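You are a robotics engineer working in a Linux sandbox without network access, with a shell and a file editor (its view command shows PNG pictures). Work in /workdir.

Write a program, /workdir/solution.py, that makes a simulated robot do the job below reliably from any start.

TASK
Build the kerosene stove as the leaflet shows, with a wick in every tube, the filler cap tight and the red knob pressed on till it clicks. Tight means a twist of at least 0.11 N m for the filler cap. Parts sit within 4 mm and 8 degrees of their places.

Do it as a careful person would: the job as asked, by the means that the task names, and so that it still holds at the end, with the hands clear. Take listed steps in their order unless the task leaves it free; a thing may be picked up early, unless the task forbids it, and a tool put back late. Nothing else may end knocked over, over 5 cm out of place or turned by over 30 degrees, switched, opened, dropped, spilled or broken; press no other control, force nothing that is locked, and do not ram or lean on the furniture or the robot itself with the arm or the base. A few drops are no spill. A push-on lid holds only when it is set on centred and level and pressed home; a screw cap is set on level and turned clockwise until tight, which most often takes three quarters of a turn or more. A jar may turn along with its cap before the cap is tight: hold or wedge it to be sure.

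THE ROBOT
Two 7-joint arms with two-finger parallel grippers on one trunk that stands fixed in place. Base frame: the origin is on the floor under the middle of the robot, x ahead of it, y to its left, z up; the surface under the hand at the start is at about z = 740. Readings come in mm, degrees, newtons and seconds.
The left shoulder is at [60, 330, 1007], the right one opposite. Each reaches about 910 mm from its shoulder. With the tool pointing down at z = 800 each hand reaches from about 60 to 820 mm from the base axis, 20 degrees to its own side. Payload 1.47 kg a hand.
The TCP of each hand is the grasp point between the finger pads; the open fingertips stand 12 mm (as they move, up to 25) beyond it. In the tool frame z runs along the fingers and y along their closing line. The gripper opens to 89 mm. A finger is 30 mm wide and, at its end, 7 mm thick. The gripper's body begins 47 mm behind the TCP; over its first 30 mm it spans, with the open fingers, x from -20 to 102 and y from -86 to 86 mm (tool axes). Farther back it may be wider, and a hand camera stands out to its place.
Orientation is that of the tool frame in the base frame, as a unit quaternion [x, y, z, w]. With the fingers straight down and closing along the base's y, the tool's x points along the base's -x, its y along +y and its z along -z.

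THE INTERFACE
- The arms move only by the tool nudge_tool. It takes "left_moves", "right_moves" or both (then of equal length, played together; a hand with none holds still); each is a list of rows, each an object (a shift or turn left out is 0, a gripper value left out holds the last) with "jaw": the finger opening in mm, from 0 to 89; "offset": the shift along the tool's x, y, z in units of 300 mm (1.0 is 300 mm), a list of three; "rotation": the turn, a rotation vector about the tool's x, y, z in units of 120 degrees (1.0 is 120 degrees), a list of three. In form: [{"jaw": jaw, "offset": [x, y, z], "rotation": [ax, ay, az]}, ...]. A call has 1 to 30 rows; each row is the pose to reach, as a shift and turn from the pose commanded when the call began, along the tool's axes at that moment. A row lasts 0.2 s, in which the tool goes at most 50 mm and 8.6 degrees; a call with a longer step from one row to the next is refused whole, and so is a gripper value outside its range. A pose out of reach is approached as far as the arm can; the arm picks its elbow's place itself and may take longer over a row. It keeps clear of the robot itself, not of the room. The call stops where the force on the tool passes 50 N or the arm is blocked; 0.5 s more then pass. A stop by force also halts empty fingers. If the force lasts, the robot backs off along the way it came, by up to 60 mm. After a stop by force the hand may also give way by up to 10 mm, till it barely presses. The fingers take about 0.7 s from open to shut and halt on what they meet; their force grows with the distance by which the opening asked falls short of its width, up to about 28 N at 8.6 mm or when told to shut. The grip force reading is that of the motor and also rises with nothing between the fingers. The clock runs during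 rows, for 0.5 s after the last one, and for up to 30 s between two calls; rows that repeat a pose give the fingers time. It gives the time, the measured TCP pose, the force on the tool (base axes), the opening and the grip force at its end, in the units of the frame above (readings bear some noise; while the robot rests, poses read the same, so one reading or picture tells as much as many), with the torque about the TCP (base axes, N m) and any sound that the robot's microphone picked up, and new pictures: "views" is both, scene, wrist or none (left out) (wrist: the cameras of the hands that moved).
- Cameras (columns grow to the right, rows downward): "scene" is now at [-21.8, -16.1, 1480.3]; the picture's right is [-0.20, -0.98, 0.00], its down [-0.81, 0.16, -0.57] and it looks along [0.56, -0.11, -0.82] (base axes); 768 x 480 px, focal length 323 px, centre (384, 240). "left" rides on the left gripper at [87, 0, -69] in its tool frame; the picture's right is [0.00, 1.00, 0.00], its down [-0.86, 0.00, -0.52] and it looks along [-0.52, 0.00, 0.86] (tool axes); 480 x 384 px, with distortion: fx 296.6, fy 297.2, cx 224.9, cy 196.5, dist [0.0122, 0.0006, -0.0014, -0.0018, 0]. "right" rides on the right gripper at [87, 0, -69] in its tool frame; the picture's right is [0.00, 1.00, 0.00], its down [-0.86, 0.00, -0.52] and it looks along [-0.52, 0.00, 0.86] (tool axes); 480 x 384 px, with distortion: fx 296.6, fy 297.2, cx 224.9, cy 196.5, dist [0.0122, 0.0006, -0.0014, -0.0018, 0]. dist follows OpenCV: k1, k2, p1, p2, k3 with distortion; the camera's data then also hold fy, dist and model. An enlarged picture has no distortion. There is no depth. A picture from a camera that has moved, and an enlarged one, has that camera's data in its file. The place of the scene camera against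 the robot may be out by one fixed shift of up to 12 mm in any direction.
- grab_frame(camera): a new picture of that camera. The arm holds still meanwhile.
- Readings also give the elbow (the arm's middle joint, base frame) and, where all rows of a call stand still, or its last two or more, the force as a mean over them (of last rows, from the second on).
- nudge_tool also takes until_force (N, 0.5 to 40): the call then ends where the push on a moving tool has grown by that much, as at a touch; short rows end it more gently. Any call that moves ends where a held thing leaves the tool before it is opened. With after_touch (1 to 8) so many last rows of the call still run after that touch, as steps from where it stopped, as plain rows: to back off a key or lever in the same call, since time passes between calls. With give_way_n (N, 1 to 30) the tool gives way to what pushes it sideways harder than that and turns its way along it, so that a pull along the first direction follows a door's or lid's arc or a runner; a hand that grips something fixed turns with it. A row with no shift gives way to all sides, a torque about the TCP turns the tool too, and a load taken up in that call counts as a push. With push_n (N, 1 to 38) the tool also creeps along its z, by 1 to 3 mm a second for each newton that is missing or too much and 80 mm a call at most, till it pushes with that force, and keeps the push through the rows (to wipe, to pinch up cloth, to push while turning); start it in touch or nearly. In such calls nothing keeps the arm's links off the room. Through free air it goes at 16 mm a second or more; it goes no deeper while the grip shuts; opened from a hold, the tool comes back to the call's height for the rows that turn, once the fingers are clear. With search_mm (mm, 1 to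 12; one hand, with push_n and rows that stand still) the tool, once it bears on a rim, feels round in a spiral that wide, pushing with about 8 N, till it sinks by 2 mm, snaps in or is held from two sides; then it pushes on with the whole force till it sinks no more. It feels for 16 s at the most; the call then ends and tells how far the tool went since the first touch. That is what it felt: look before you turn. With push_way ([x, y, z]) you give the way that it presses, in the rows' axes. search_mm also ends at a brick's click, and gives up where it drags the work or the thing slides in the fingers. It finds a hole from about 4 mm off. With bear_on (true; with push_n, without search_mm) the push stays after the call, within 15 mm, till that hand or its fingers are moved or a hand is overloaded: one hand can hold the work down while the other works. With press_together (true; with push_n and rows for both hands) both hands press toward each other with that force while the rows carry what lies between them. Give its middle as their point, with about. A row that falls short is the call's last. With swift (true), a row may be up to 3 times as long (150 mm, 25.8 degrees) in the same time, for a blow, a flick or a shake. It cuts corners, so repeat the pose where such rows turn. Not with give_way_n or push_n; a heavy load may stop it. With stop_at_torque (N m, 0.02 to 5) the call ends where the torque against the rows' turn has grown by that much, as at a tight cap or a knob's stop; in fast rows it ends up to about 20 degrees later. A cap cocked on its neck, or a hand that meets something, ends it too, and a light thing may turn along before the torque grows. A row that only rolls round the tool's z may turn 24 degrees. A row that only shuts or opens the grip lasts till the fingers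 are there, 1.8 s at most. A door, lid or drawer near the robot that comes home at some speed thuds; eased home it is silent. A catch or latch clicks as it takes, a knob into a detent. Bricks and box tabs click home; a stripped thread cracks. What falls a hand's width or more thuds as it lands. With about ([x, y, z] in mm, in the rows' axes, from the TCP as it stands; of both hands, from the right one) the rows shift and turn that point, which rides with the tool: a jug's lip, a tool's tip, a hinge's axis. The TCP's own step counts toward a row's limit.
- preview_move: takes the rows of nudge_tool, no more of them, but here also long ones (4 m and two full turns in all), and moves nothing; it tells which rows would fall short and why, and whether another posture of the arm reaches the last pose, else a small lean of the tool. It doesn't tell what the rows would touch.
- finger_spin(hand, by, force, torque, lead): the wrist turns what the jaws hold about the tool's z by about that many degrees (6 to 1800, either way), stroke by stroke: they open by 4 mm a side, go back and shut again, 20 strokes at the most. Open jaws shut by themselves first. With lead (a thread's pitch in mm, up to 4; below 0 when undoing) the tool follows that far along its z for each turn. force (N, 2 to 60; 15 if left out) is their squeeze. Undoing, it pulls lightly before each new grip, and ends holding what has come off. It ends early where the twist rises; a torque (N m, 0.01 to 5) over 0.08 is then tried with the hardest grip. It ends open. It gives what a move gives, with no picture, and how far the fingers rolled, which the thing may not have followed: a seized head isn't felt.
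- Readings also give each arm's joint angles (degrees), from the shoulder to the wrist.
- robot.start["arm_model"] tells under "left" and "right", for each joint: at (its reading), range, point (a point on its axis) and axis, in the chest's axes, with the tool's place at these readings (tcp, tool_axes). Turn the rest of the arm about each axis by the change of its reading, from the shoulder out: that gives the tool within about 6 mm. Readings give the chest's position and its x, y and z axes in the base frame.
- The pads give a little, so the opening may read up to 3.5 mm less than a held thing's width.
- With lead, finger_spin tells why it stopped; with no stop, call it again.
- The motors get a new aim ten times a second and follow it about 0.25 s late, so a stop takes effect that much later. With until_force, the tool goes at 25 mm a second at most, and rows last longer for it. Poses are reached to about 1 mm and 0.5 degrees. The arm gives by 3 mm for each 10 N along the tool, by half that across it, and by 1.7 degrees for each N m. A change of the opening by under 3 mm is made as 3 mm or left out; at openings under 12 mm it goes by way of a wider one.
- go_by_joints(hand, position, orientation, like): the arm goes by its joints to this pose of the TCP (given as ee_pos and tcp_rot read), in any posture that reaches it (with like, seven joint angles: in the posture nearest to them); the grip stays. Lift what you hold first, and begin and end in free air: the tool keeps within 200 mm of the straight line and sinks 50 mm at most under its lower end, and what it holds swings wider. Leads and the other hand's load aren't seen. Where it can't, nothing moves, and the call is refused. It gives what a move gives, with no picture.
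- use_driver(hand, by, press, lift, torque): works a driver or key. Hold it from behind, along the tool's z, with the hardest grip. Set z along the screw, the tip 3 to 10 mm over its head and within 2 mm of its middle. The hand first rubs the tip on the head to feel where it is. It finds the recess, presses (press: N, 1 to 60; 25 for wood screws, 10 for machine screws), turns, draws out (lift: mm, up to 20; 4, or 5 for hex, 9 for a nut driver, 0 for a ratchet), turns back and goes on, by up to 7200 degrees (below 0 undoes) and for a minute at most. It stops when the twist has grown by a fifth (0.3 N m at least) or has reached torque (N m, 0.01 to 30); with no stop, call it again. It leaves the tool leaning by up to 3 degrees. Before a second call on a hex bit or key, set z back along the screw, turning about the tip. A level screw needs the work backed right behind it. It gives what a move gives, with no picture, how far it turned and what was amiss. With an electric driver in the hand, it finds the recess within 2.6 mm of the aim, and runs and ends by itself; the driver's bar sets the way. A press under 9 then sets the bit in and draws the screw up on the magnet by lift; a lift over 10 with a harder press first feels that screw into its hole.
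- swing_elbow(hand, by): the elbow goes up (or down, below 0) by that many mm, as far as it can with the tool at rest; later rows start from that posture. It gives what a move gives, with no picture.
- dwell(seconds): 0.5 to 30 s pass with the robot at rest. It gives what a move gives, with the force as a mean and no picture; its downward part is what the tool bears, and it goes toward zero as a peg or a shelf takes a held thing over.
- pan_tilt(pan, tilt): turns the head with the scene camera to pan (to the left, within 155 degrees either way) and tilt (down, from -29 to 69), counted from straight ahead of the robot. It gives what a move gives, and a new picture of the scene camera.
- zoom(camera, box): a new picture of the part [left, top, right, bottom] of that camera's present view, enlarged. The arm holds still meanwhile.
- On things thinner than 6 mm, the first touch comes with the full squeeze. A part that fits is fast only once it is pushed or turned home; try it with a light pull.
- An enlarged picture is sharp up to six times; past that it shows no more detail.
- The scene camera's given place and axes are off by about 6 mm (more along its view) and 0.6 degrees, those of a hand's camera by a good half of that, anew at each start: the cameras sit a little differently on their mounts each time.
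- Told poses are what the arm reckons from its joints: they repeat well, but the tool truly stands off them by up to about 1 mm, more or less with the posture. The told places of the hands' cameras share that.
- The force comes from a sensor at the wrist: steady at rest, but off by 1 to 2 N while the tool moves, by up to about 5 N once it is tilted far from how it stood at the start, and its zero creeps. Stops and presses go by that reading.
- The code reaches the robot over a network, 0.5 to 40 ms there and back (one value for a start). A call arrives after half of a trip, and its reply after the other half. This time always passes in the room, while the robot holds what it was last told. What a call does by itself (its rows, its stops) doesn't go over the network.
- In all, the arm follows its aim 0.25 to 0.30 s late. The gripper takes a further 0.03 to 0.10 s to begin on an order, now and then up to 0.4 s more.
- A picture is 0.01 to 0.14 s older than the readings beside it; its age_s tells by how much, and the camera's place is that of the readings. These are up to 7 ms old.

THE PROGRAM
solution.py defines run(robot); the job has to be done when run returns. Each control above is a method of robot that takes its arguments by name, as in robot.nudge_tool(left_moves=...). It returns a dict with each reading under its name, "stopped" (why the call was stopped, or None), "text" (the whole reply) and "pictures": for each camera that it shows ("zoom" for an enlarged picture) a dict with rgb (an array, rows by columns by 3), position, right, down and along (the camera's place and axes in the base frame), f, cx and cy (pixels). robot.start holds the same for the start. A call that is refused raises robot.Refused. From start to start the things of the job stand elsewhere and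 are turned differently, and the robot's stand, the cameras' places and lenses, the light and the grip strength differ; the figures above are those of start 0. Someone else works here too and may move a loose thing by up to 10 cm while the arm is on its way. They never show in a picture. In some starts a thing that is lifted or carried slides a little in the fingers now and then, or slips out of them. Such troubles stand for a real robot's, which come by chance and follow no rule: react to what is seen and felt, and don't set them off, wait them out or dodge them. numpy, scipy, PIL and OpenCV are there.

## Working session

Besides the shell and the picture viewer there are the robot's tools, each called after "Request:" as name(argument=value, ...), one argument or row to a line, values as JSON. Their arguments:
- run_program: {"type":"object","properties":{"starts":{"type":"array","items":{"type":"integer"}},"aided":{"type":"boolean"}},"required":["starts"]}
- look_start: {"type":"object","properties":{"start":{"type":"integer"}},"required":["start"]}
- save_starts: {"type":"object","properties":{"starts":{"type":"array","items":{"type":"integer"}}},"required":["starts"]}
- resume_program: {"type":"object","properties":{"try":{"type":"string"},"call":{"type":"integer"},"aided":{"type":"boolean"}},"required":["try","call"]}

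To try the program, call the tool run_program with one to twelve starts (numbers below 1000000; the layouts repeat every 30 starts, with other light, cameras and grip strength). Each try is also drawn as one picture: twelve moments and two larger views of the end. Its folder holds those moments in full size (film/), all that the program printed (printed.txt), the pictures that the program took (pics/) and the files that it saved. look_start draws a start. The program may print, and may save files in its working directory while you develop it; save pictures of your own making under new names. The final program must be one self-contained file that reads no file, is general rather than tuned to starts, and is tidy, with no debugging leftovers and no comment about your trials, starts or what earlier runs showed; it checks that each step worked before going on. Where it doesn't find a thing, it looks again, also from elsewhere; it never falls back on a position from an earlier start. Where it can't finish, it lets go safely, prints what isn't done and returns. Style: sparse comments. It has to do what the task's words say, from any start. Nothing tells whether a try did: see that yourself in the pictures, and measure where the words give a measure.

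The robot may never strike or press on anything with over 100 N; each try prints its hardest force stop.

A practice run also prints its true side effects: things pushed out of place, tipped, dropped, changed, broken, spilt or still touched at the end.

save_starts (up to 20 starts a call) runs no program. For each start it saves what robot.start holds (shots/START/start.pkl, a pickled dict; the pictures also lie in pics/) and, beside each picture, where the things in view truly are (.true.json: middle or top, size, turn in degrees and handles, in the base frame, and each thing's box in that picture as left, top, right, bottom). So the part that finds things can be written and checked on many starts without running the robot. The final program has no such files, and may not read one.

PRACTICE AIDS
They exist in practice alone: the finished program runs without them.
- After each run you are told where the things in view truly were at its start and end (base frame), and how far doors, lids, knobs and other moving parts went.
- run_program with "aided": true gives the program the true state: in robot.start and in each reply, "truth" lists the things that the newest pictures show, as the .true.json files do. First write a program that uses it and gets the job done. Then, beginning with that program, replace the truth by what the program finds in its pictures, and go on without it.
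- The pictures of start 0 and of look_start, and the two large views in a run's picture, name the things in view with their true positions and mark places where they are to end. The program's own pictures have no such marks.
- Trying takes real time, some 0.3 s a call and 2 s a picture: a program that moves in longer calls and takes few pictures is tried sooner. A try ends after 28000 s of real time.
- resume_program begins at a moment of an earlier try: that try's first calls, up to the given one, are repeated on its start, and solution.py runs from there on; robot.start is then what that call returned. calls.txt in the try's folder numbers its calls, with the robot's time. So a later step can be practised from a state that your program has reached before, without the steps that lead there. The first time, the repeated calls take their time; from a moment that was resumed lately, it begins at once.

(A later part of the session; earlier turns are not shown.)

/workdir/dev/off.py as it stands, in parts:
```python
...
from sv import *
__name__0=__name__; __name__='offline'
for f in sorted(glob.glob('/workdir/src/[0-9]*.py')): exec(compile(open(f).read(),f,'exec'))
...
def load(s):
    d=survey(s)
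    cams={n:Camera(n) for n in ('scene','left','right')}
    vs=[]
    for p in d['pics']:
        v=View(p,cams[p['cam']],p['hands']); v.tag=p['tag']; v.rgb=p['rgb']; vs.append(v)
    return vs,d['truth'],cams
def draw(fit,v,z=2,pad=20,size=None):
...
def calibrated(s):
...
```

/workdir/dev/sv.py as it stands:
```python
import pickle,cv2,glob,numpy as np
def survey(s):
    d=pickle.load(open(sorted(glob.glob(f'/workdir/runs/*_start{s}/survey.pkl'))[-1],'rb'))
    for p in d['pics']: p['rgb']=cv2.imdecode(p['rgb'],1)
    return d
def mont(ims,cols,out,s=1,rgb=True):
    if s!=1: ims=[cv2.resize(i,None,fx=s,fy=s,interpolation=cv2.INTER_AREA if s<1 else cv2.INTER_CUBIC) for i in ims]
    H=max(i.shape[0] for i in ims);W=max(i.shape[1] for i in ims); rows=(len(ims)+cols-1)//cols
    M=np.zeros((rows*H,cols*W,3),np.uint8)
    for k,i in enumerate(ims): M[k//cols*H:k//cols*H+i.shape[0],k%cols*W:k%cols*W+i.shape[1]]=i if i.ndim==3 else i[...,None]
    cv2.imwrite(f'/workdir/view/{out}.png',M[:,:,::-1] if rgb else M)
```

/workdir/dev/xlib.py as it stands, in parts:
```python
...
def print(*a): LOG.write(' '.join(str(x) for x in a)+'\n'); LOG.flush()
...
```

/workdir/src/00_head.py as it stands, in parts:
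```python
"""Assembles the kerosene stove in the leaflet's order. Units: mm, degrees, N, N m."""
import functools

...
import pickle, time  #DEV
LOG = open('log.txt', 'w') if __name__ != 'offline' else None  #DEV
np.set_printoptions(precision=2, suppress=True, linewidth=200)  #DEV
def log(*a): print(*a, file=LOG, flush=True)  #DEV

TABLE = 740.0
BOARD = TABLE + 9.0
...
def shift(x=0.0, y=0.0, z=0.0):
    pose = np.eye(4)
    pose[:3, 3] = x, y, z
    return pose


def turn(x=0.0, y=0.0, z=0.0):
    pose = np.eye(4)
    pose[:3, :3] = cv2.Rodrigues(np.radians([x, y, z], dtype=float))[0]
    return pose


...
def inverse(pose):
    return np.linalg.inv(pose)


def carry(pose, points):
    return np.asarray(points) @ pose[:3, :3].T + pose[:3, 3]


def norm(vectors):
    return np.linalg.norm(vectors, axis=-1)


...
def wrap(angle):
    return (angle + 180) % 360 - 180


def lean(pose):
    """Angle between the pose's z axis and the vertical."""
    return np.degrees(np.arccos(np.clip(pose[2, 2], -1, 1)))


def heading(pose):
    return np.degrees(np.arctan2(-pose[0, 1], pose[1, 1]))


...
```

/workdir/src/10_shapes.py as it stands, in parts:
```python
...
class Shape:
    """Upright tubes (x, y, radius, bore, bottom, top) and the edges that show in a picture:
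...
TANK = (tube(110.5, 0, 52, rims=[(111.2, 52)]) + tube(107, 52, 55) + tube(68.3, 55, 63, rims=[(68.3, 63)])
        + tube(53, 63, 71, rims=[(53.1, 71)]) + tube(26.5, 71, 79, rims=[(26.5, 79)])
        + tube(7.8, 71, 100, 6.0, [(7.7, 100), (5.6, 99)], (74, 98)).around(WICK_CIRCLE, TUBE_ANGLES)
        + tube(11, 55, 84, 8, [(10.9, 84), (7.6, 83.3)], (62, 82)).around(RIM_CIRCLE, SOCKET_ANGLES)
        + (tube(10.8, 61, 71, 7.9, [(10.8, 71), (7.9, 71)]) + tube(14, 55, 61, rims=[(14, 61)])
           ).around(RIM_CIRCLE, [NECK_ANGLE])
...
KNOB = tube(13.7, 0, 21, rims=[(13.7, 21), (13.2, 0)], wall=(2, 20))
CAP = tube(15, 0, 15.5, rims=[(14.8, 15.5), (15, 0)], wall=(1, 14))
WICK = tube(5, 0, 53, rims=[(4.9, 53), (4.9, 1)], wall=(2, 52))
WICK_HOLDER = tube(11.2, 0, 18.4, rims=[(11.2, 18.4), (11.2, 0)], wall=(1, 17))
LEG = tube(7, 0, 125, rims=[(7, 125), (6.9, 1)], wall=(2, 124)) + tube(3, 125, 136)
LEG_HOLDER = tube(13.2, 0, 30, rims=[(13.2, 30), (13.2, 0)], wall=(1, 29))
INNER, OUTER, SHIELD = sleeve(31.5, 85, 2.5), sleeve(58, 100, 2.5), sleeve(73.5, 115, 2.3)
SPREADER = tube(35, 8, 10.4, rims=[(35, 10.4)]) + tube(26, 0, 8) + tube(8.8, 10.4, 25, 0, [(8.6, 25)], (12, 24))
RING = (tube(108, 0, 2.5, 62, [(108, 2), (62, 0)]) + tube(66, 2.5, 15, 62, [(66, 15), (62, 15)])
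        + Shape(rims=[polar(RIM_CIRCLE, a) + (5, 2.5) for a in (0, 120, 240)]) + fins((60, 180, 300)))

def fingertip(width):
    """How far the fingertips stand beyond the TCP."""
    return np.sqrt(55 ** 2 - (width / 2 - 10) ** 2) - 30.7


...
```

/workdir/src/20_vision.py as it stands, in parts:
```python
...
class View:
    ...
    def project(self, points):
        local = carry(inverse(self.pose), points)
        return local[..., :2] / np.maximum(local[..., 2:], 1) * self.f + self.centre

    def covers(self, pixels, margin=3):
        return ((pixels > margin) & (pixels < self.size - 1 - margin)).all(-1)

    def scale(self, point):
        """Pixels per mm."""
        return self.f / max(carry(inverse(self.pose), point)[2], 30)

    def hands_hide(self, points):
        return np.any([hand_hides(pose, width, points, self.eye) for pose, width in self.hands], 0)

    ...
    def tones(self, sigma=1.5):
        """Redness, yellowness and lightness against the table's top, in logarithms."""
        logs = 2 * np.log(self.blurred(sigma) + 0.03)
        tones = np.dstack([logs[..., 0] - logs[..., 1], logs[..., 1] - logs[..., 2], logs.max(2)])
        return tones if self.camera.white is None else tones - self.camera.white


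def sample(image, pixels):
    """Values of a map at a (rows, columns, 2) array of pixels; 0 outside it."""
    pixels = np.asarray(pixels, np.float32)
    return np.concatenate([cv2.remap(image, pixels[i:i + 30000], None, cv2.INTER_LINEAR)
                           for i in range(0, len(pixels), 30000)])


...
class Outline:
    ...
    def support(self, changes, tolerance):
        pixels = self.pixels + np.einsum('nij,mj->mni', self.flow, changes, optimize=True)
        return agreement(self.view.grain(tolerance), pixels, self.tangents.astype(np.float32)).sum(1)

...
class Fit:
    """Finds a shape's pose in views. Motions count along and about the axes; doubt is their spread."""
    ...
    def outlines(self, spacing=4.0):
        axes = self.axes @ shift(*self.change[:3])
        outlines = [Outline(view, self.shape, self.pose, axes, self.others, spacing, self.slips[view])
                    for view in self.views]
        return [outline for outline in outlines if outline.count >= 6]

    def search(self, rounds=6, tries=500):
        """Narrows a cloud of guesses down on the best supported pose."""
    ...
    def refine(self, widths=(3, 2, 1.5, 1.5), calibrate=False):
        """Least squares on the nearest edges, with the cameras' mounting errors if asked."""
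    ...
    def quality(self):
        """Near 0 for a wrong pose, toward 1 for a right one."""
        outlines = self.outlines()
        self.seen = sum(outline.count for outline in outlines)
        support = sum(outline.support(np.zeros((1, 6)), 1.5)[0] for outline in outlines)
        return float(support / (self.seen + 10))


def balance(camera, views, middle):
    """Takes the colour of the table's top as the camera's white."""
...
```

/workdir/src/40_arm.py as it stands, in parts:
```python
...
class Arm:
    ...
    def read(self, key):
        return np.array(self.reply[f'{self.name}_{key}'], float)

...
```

View /workdir/view/a.png

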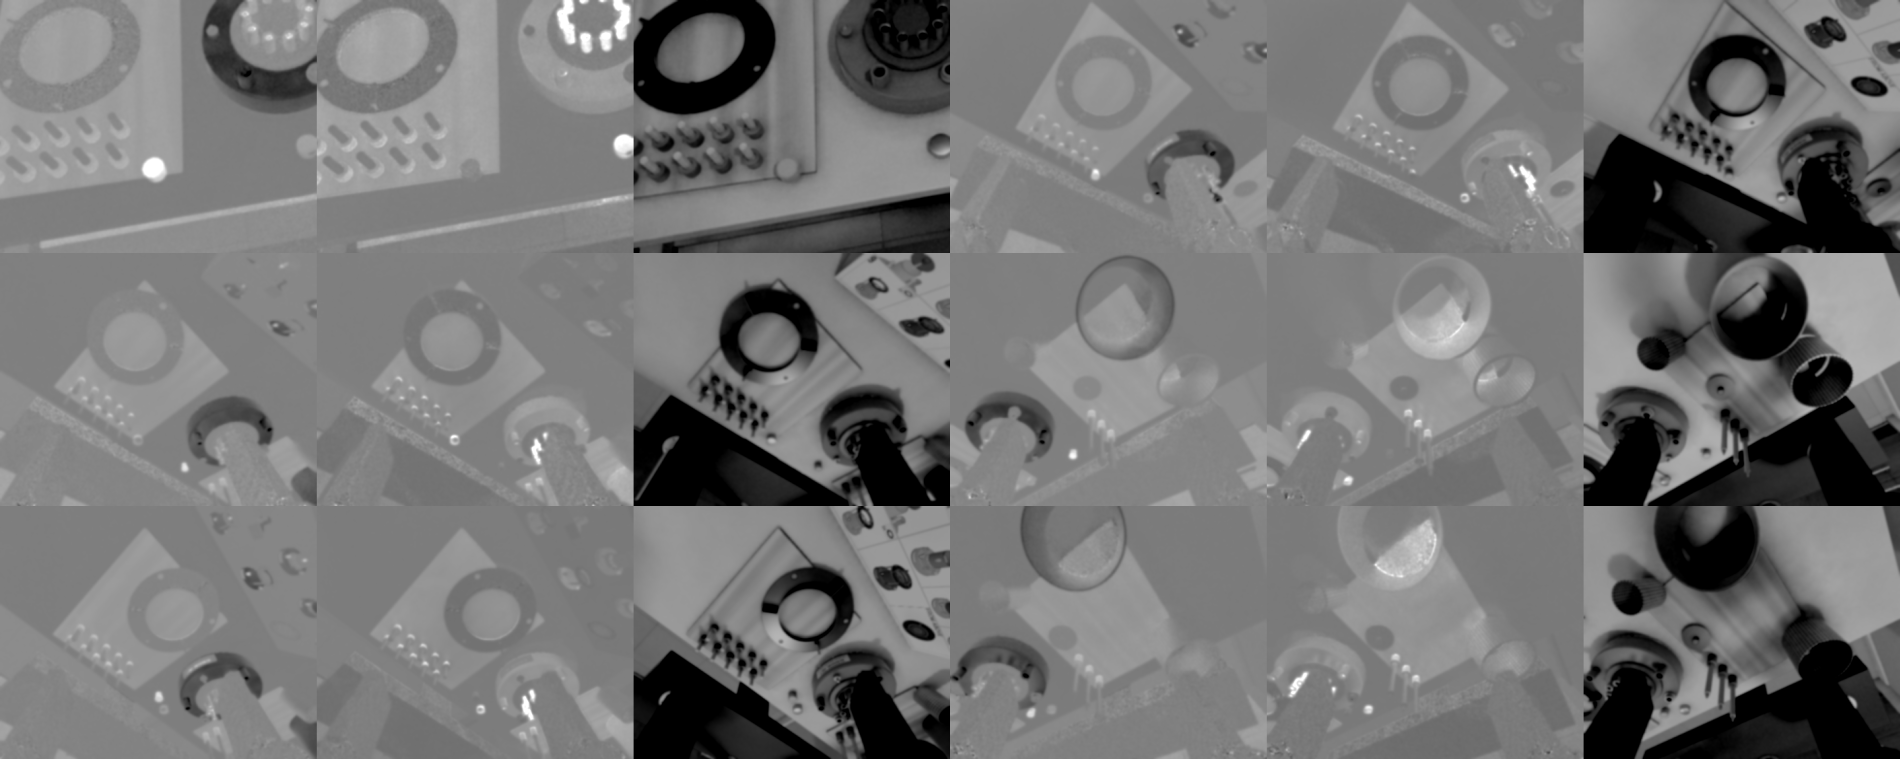

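```bash
cd /workdir; python3 - <<'EOF'
t=open('src/10_shapes.py').read()
t=t.replace('''

def fingertip''','''

def sheet(lines):
    """Lines (across, up, across, up) on the leaflet, which leans back from its foot."""
    return Shape(lines=[carry(turn(y=30), [[0, a, b], [0, c, d]]) for a, b, c, d in lines])


LEAFLET = sheet([(-210, up, 210, up) for up in (1, 95, 183, 270, 300)] + [(y, 0, y, 300) for y in (-210, 210)]
                + [(101, 8, 101, 270), (0, 95, 0, 270), (-101, 95, -101, 270), (-52, 8, -52, 95)])
LEAFLET_BULK = (sheet([(-212, up, 212, up) for up in range(0, 306, 8)])
                + Shape(lines=[([x, y, 0], [x, y, min(x, 300 - x) * 1.73]) for y in (-212, 212)
                               for x in range(10, 300, 10)]))


def fingertip''',1)
open('src/10_shapes.py','w').write(t)
t=open('src/20_vision.py').read()
t=t.replace('''

def sample(image''','''
    def painted(self, paint):
        """How well each pixel matches a paint, and whether the hands leave it free."""
        if 'free' not in self.maps:
            pixels = np.stack(np.meshgrid(*(np.arange(4, n, 8) for n in self.size)), -1)
            rays = np.dstack([(pixels - self.centre) / self.f, np.ones(pixels.shape[:2])])
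            free = ~self.hands_hide(carry(self.pose, 900 * rays.reshape(-1, 3))).reshape(pixels.shape[:2])
            self.maps['free'] = cv2.resize(cv2.erode(np.float32(free), None), self.image.shape[1::-1])
            self.maps['tones'] = self.tones(1.0)
        if paint not in self.maps:
            low, high = np.float32(paint).T
            inside = np.minimum(self.maps['tones'] - low, high - self.maps['tones']) / np.float32([0.1, 0.14, 0.3])
            match = np.clip(inside + 0.5, 0, 1).prod(2)
            self.maps[paint] = np.dstack([match * self.maps['free'], self.maps['free']])
        return self.maps[paint]


def sample(image''',1)
open('src/20_vision.py','w').write(t)
EOF
cat > src/30_things.py <<'EOF'

# ---------------------------------------------------------------- finding things

# Paints: ranges of redness, yellowness and lightness.
GREEN = (-3, -0.18), (-1, 1), (-3, 1)
RED = (0.55, 4), (-1, 0.5), (-1.2, 2)
BRASS = (0.02, 0.5), (0.48, 4), (-1.1, 2)
BROWN = (0.34, 0.8), (0.1, 1.2), (-2.2, -0.3)
WOOD = (0.16, 0.42), (0.12, 0.5), (-0.9, 1)
PALE = (0.02, 0.19), (-0.1, 0.15), (-0.7, 1)
GREY = (-0.08, 0.18), (-0.2, 0.17), (-1.4, -0.25)
DARK = (-0.14, 0.4), (-0.5, 0.5), (-4, -0.42)
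PRINT = (-3, 3), (-3, 3), (-4, -0.7)


@dataclass(eq=False)
class Kind:
    """A sort of part. Its marks (paint, weight, radius, heights) are rings of colour around its axis."""
    name: str
    shape: Shape
    marks: tuple
    count: int = 1
    holder: Shape = None
    tipping: float = 0.0

    @property
    def radius(self):
        return max(np.hypot(x, y) + r for x, y, r, *_ in self.shape.tubes)

    @property
    def height(self):
        return max(row[5] for row in self.shape.tubes)


KINDS = {kind.name: kind for kind in (
    Kind('tank', TANK, ((GREEN, 1, 88, (50,)), (GREEN, -1, 45, (66,)), (GREEN, -0.3, 130, (45,)))),
    Kind('heat shield', SHIELD, ((GREEN, 1, 70, (40, 70, 100)), (GREEN, -0.5, 95, (70,))), tipping=4),
    Kind('pot ring', RING, ((DARK, 1, 85, (7,)), (DARK, -0.6, 42, (7,)), (DARK, -0.4, 122, (7,))), tipping=1),
    Kind('outer sleeve', OUTER, ((DARK, 1, 54, (25, 55, 85)), (DARK, -0.8, 80, (30, 80))), tipping=5),
    Kind('inner sleeve', INNER, ((DARK, 1, 26, (20, 45, 75)), (DARK, -0.8, 50, (20, 70))), tipping=9),
    Kind('flame spreader', SPREADER, ((GREY, 1, 24, (14,)), (GREY, -0.8, 47, (12,))), tipping=5),
    Kind('leg', LEG, ((BROWN, 0.5, 9, (15, 28)), (GREY, 0.5, 0, (65, 90, 115))), 3, LEG_HOLDER),
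    Kind('wick', WICK, ((BROWN, 0.6, 9, (10, 18)), (PALE, 0.4, 0, (40, 52))), 10, WICK_HOLDER),
    Kind('red knob', KNOB, ((RED, 1, 6, (12,)), (RED, -0.5, 24, (12,))), tipping=14),
    Kind('filler cap', CAP, ((BRASS, 1, 8, (9,)), (BRASS, -0.8, 26, (9,))), tipping=14))}


@dataclass(eq=False)
class Thing:
    name: str
    shape: Shape
    pose: np.ndarray
    kind: Kind = None
    holder: 'Thing' = None
    seat: np.ndarray = None

    @property
    def middle(self):
        return carry(self.pose, [0, 0, self.kind.height / 2])

    @property
    def cloud(self):
        return carry(self.pose, self.shape.cloud)

    def hides(self, points, eye):
        back = inverse(self.pose)
        return self.shape.hides(carry(back, points), carry(back, eye))

    def distance(self, points):
        return self.shape.distance(carry(inverse(self.pose), points))


class Area:
    """A rectangle of the table as a grid."""

    def __init__(self, low, high, step=2.0):
        self.step = step
        self.xy = np.stack(np.meshgrid(*(np.arange(a, b, step) for a, b in zip(low, high)), indexing='ij'), -1)

    def paint(self, views, paint, z):
        """The share of the views in which each point at that height shows the paint."""
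        total = np.zeros(self.xy.shape, np.float32)
        corner = np.array([[0, self.step, self.xy[0, 0, 0]], [self.step, 0, self.xy[0, 0, 1]], [0, 0, z], [0, 0, 1]])
        for view in views:
            lens = np.array([[view.f, 0, view.centre[0]], [0, view.f, view.centre[1]], [0, 0, 1]])
            total += cv2.warpPerspective(view.painted(paint), lens @ inverse(view.pose)[:3] @ corner,
                                         self.xy.shape[1::-1], flags=cv2.INTER_LINEAR | cv2.WARP_INVERSE_MAP)
        return total[..., 0] / (total[..., 1] + 0.3)

    def likeness(self, views, marks):
        score = 0
        for paint, weight, radius, heights in marks:
            reach = int(radius / self.step) + 3
            off = norm(np.mgrid[-reach:reach + 1, -reach:reach + 1].T) * self.step
            band = np.float32(np.exp(-((off - radius) / (1.5 + 0.04 * radius)) ** 2))
            found = sum(self.paint(views, paint, TABLE + 5 + z) for z in heights) / len(heights)
            score = score + weight * cv2.filter2D(found, -1, band / band.sum())
        return score

    def peaks(self, score, apart):
        score = score.copy()
        while score.max() > 0.1:
            spot = self.xy.reshape(-1, 2)[score.argmax()]
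            yield spot, float(score.max())
            score[norm(self.xy - spot) < apart] = 0


def best_turn(shape, pose, views, others, period):
    """The pose turned about its own axis to where the pictures support it best."""
    fits = [Fit(shape, pose @ turn(z=angle), pose, [0] * 6, views, others) for angle in np.arange(0, period, 4)]
    scores = [sum(outline.support(np.zeros((1, 6)), 3.5 * outline.scale)[0] for outline in fit.outlines())
              for fit in fits]
    return fits[int(np.argmax(scores))].pose


def nearest_views(views, point, count):
    def worth(view):
        return view.scale(point) * view.covers(view.project(point), 15) * (1 - 0.9 * view.hands_hide(point[None])[0])

    return [view for view in sorted(views, key=worth, reverse=True)[:count] if worth(view) > 0]


def fit_standing(kind, spot, views, others):
    """Fits a part that stands near a spot of the table."""
    shape = kind.shape + kind.holder if kind.holder else kind.shape
    pose = shift(*spot, BOARD if kind.holder else TABLE + 5)
    axes = pose @ shift(z=kind.height / 2)
    views = nearest_views(views, axes[:3, 3], 5)
    stray = 2.5 + 0.05 * kind.radius
    doubt = [stray, stray, 1 if kind.holder else 4, kind.tipping, kind.tipping, 0]
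    fit = Fit(shape, pose, axes, doubt, views, others).search()
    if kind.shape is RING:
        pose = best_turn(shape, fit.pose, views[:2], others, 120)
        fit = Fit(shape, pose, axes, [2, 2, 2, 1, 1, 2], views, others).search(3)
    return fit.refine()


def detect(kind, count, views, area, others):
    """The best fitting parts of a kind that take up no room of the others."""
    score = area.likeness(views, kind.marks)
    for other in others:
        if other.kind:
            score[norm(area.xy - other.middle[:2]) < other.kind.radius + 0.6 * kind.radius] = 0
    found = []
    for spot, likeness in itertools.islice(area.peaks(score, 8 + kind.radius), count + 3):
        fit = fit_standing(kind, spot, views, others)
        found.append((fit.quality(), likeness, fit.pose))
    found.sort(key=lambda row: -row[0] - row[1])
    log(kind.name, [(round(q, 2), round(k, 2)) for q, k, p in found])  #DEV
    return [Thing(kind.name, kind.shape, pose, kind) for quality, likeness, pose in found[:count] if quality > 0.2]

EOF
sed -i 's/^import functools/import functools\nimport itertools\nfrom dataclasses import dataclass/; /^from scipy.optimize/d' src/00_head.py
sed -i "s/__name__0=__name__; __name__='offline'/OFFLINE=True/; /^__name__=__name__0/d" dev/off.py; sed -i "s/if __name__ != 'offline' else None/if 'OFFLINE' not in globals() else None/" src/00_head.py
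cat > dev/t5.py <<'EOF'
exec(open('/workdir/dev/off.py').read())
ims=[]
NM={'leg':'stove leg'}
for s in map(int,sys.argv[1:]):
    vs,tr,cams,T=calibrated(s)
    vs=[v for v in vs[1:] if v.tag!='tankz']
    for c in cams.values(): balance(c,vs,T[:3,3])
    area=Area((T[0,3]-300,T[1,3]-620),(T[0,3]+380,T[1,3]+620))
    things=[Thing('tank',TANK,T,KINDS['tank'])]; print('---',s); t0=time.time()
    for k in list(KINDS.values())[1:]:
        f=detect(k,k.count,vs,area,things); things+=f
        E=[]
        for t in f:
            c=[(np.array(q['centre']),q['tilt']) for q in tr if q['name']==NM.get(k.name,k.name)]
            if c:
                c=min(c,key=lambda c:norm(c[0]-t.middle))
                if k.name!='leg' or norm(c[0]-t.middle)<30: E.append(t.middle-c[0]); tl=c[1]
            else: tl=None
            if k.count==1 or t is f[-1]:
                F=Fit(k.shape,t.pose,t.pose,[1]*6,[]); ims.append(draw(F,nearest_views(vs,t.middle,1)[0],size=200))
        if len(f)!=k.count: print('MISSING')
        elif k.count==1: print('      ',E[0] if E else f[0].pose[:3,3],'lean %.1f'%lean(f[0].pose),tl)
        else: print('      ',np.abs(E).max(0))
    print(time.time()-t0)
mont(ims,9,'a')
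EOF
python3 dev/t5.py 30 33 37 40
```

```text
--- 30
heat shield [(0.75, 0.54), (0.16, 0.35), (0.06, 0.26), (0.01, 0.23)]
       [ 0.37 -0.47 -0.88] lean 7.0 7
pot ring [(0.71, 0.9), (0.05, 0.23), (0.01, 0.25), (0.02, 0.22)]
       [491.16 273.26 745.62] lean 0.4 None
outer sleeve [(0.56, 0.51), (0.14, 0.32), (0.08, 0.29), (0.06, 0.27)]
       [ 1.03 -0.19  1.34] lean 6.3 6
inner sleeve [(0.51, 0.48), (0.35, 0.47), (0.26, 0.35), (0.11, 0.32)]
       [ 0.02 -0.42 -0.3 ] lean 0.3 0
flame spreader [(0.64, 0.92), (0.11, 0.56), (0.12, 0.52), (0.14, 0.5)]
       [-0.29 -0.89 -0.16] lean 0.8 0
leg [(0.58, 0.72), (0.61, 0.68), (0.58, 0.69), (-0.02, 0.45), (-0.03, 0.45), (-0.03, 0.45)]
       [0.42 0.51 0.92]
wick [(0.65, 0.55), (0.6, 0.57), (0.58, 0.54), (0.59, 0.51), (0.56, 0.52), (0.55, 0.51), (0.52, 0.51), (0.52, 0.51), (0.48, 0.52), (0.46, 0.5), (0.06, 0.37), (0.04, 0.37), (0.0, 0.37)]
       [1.08 2.56 0.42]
red knob [(0.71, 0.88), (0.11, 0.2)]
       [275.34 146.32 747.84] lean 0.7 None
filler cap [(0.75, 0.79), (0.38, 0.11), (0.31, 0.11)]
       [279.11 -53.86 742.89] lean 2.8 None
19.337680101394653
--- 33
heat shield [(0.79, 0.52), (0.03, 0.32), (0.04, 0.29), (0.01, 0.27)]
       [-0.39 -0.34 -0.94] lean 5.5 5
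pot ring [(0.71, 0.91), (0.08, 0.29), (0.1, 0.24), (0.03, 0.24)]
       [503.04 364.63 746.32] lean 0.2 None
outer sleeve [(0.54, 0.5), (0.08, 0.29), (0.06, 0.31), (0.01, 0.31)]
       [-0.08  0.47 -0.71] lean 0.0 0
inner sleeve [(0.65, 0.52), (0.53, 0.5), (0.26, 0.36), (0.19, 0.32)]
       [-0.8  -0.09 -1.06] lean 12.4 12
flame spreader [(0.67, 0.85), (0.45, 0.55), (0.16, 0.44), (0.12, 0.38)]
       [-1.09  0.32 -1.14] lean 1.2 0
leg [(0.64, 0.77), (0.62, 0.76), (0.61, 0.76), (0.0, 0.43), (-0.01, 0.43), (-0.05, 0.43)]
       [0.61 0.06 0.55]
wick [(0.59, 0.64), (0.54, 0.66), (0.57, 0.59), (0.55, 0.6), (0.53, 0.62), (0.52, 0.59), (0.49, 0.6), (0.48, 0.59), (0.47, 0.59), (0.42, 0.58), (0.31, 0.43), (0.31, 0.42), (0.27, 0.42)]
       [1.36 2.12 0.68]
red knob [(0.76, 0.9)]
       [295.72 -30.21 744.29] lean 9.8 None
filler cap [(0.69, 0.86), (0.69, 0.14)]
       [286.73 168.67 750.04] lean 1.1 None
19.04587435722351
--- 37
heat shield [(0.78, 0.46), (0.1, 0.22), (0.02, 0.23), (0.0, 0.23)]
       [ 1.4   1.39 -1.84] lean 0.1 0
pot ring [(0.67, 0.85), (0.08, 0.23), (0.05, 0.2), (0.05, 0.2)]
       [495.58 477.37 748.54] lean 0.1 None
outer sleeve [(0.55, 0.41), (0.14, 0.28), (0.09, 0.27), (0.07, 0.28)]
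       [0.47 0.5  0.36] lean 0.3 0
inner sleeve [(0.62, 0.52), (0.32, 0.47), (0.16, 0.32), (0.11, 0.33)]
       [ 0.72  1.21 -1.1 ] lean 0.4 0
flame spreader [(0.67, 0.79), (0.3, 0.56), (0.11, 0.42), (0.09, 0.38)]
       [ 0.3   0.96 -0.72] lean 0.8 0
leg [(0.58, 0.77), (0.63, 0.72), (0.58, 0.72), (0.65, 0.43), (0.03, 0.44), (0.0, 0.43)]
       [0.48 0.99 1.02]
wick [(0.64, 0.67), (0.67, 0.63), (0.61, 0.66), (0.61, 0.62), (0.64, 0.6), (0.59, 0.63), (0.57, 0.64), (0.62, 0.58), (0.59, 0.6), (0.62, 0.57), (0.34, 0.45), (0.34, 0.43), (0.22, 0.47)]
       [1.39 1.85 0.4 ]
red knob [(0.72, 0.86)]
       [424.84 211.3  745.88] lean 22.1 None
filler cap [(0.81, 0.8)]
       [291.46  17.57 743.22] lean 2.2 None
18.800018548965454
--- 40
heat shield [(0.83, 0.55), (0.01, 0.32), (0.09, 0.24), (0.03, 0.22)]
       [ 0.74  1.81 -0.88] lean 6.3 6
pot ring [(0.67, 0.89), (0.13, 0.24), (0.05, 0.23), (0.06, 0.21)]
       [522.24 357.79 746.77] lean 0.3 None
outer sleeve [(0.54, 0.43), (0.12, 0.32), (0.09, 0.28), (0.05, 0.27)]
       [-0.43  1.62  1.55] lean 0.5 0
inner sleeve [(0.68, 0.57), (0.51, 0.49), (0.11, 0.35), (0.13, 0.32)]
       [-1.93  2.61  1.46] lean 0.0 0
flame spreader [(0.67, 0.86), (0.4, 0.47), (0.07, 0.45), (0.07, 0.4)]
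       [-0.84  1.58  0.19] lean 0.9 0
leg [(0.68, 0.65), (0.65, 0.67), (0.64, 0.66), (-0.01, 0.45), (-0.03, 0.45), (-0.03, 0.44)]
       [0.28 1.09 0.85]
wick [(0.68, 0.54), (0.6, 0.56), (0.6, 0.55), (0.6, 0.54), (0.58, 0.54), (0.58, 0.51), (0.56, 0.51), (0.56, 0.46), (0.53, 0.49), (0.54, 0.44), (0.11, 0.37), (0.07, 0.37), (0.04, 0.37)]
       [2.29 0.59 0.54]
red knob [(0.8, 0.96)]
       [267.15  45.67 741.81] lean 2.5 None
filler cap [(0.73, 0.8)]
       [300.49 393.55 747.16] lean 22.8 None
18.878700017929077
```

View /workdir/view/a.png

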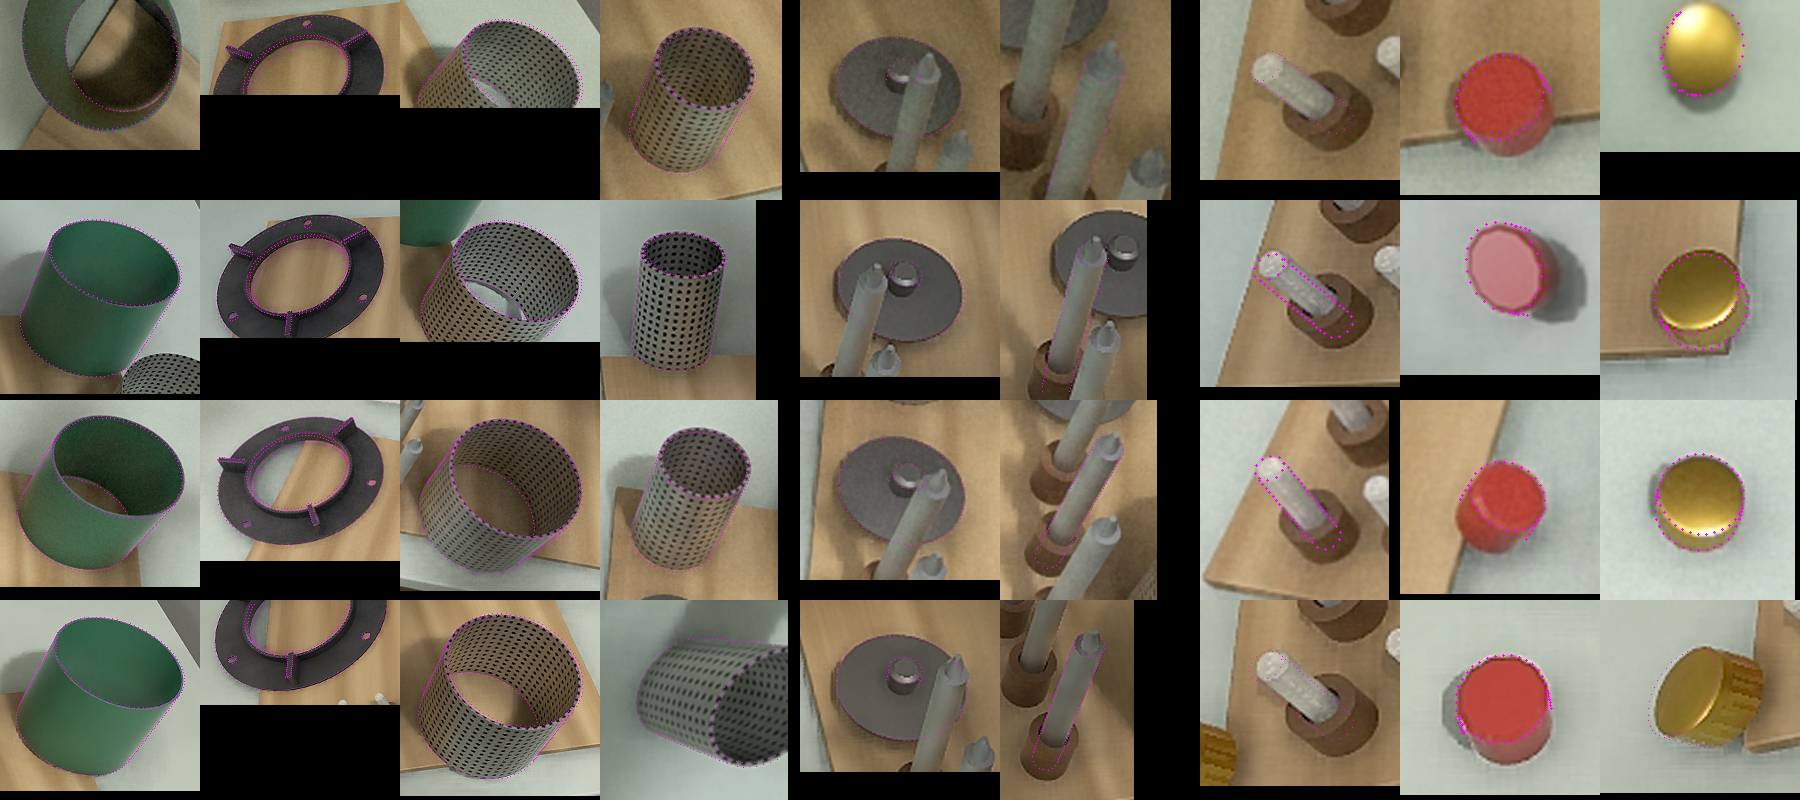

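```bash
cd /workdir; python3 - <<'EOF'
t=open('src/30_things.py').read()
a=t.index('def fit_standing')
t=t[:a]+'''def fit_standing(kind, spot, views, others):
    """Fits a part that stands near a spot of the table."""
    shape = kind.shape + kind.holder if kind.holder else kind.shape
    pose = shift(*spot, BOARD if kind.holder else TABLE + 5 * (kind.tipping > 0))
    axes = pose @ shift(z=kind.height / 2)
    views = nearest_views(views, axes[:3, 3], 5)
    stray = 2.5 + 0.05 * kind.radius
    fit = Fit(shape, pose, axes, [stray, stray, 4 if kind.tipping else 1, kind.tipping, kind.tipping, 0],
              views, others).search()
    if kind.period:
        pose = best_turn(shape, fit.pose, views[:3], others, kind.period)
        fit = Fit(shape, pose, axes, [2, 2, 2, kind.tipping, kind.tipping, 2], views, others).search(4)
    return fit.refine()


def detect(kind, count, views, area, others):
    """The best fitting parts of a kind that take up no room of the others."""
    def taken(points, things):
        return sum((norm(points - thing.middle[:2]) < thing.kind.radius + 0.6 * kind.radius
                    for thing in things if thing.kind), np.zeros(points.shape[:-1])) > 0

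    score = np.where(taken(area.xy, others), 0, area.likeness(views, kind.marks))
    tried = []
    for spot, likeness in itertools.islice(area.peaks(score, 8 + kind.radius), count + 4):
        if len(tried) >= count and sorted(row[0] for row in tried)[-count] > likeness + 0.75:
            break
        fit = fit_standing(kind, spot, views, others)
        quality = fit.quality()
        tried.append((quality + likeness, quality, Thing(kind.name, kind.shape, fit.pose, kind)))
    found = []
    log(kind.name, [(round(w - q, 2), round(q, 2)) for w, q, _ in tried])  #DEV
    for worth, quality, thing in sorted(tried, key=lambda row: -row[0]):
        if len(found) < count and quality > 0.3 and worth > 0.8 and not taken(thing.middle[:2], others + found):
            found.append(thing)
    return found


def find_leaflet(views, tank):
    """The leaflet stands behind the work, facing the robot."""
    fits = []
    for x, y in itertools.product(range(140, 400, 80), range(-360, 460, 80)):
        pose = shift(tank[0] + x, tank[1] + y, TABLE)
        fits.append(Fit(LEAFLET, pose, pose, [30, 30, 0, 0, 0, 6], views[:1]).search(7, 300))
    fits = sorted(fits, key=Fit.quality)[-3:]
    fits = [Fit(LEAFLET, fit.pose, fit.pose, [6, 6, 1, 0, 0.5, 1.5], views).search(5) for fit in fits]
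    best = max(fits, key=Fit.quality)
    log('leaflet', [(f.pose[:2, 3], round(heading(f.pose)), round(f.quality(), 2)) for f in fits])  #DEV
    return Thing('leaflet', LEAFLET_BULK, best.pose) if best.quality() > 0.25 else None

'''
t=t.replace("    tipping: float = 0.0\n","    tipping: float = 0.0\n    period: float = 0.0\n").replace("(GREEN, -0.3, 130, (45,)))),","(GREEN, -0.3, 130, (45,))), period=360),").replace("(7,))), tipping=1),","(7,))),\n         tipping=1, period=120),")
open('src/30_things.py','w').write(t)
EOF
cat > dev/t6.py <<'EOF'
exec(open('/workdir/dev/off.py').read())
ims=[]
for s in range(30,42):
    vs,tr,cams=load(s); t=[t for t in tr if t['name']=='stove tank'][0]
    t0=time.time(); balance(cams['scene'],vs[:1],[520,0])
    f=detect(KINDS['tank'],1,vs[1:5],Area((250,-450),(950,450),3),[])[0]
    t1=time.time(); L=find_leaflet(vs[:5],f.pose[:3,3])
    print(s,f.pose[:3,3]-t['centre'],round(wrap(heading(f.pose)-t['yaw']+90),1),L and L.pose[:2,3]-f.pose[:2,3],round(t1-t0,1),round(time.time()-t1,1))
    vs,tr,cams,T=calibrated(s); vs=[v for v in vs[1:] if v.tag!='tankz']
    for c in cams.values(): balance(c,vs,T[:3,3])
    area=Area((T[0,3]-300,T[1,3]-620),(T[0,3]+380,T[1,3]+620),4)
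    ims.append((area.paint(vs,WOOD,BOARD)[::-1,::-1]*255).astype(np.uint8))
mont(ims,4,'a')
EOF
python3 dev/t6.py
```

```text
tank [(0.74, 0.68)]
leaflet [(array([652.28, 189.04]), -6, 0.58), (array([652.41, 189.11]), -6, 0.58), (array([651.68, 188.68]), -5, 0.58)]
30 [ -5.82  -2.22 -46.94] -0.6 [216.11 230.27] 3.3 2.4
tank [(0.75, 0.65)]
leaflet [(array([655.64, 261.5 ]), 0, 0.62), (array([655.8 , 261.62]), 0, 0.62), (array([655.54, 261.49]), 0, 0.62)]
31 [ -5.91  -5.56 -46.78] -0.3 [185.46 205.05] 2.1 2.6
tank [(0.7, 0.0), (0.32, 0.04), (0.24, 0.02), (0.18, 0.05), (0.18, 0.08)]Traceback (most recent call last):
  File "/workdir/dev/t6.py", line 6, in <module>
    f=detect(KINDS['tank'],1,vs[1:5],Area((250,-450),(950,450),3),[])[0]
      ~~~~~~~~~~~~~~~~~~~~~~~~~~~~~~~~~~~~~~~~~~~~~~~~~~~~~~~~~~~~~~~^^^
IndexError: list index out of range
```

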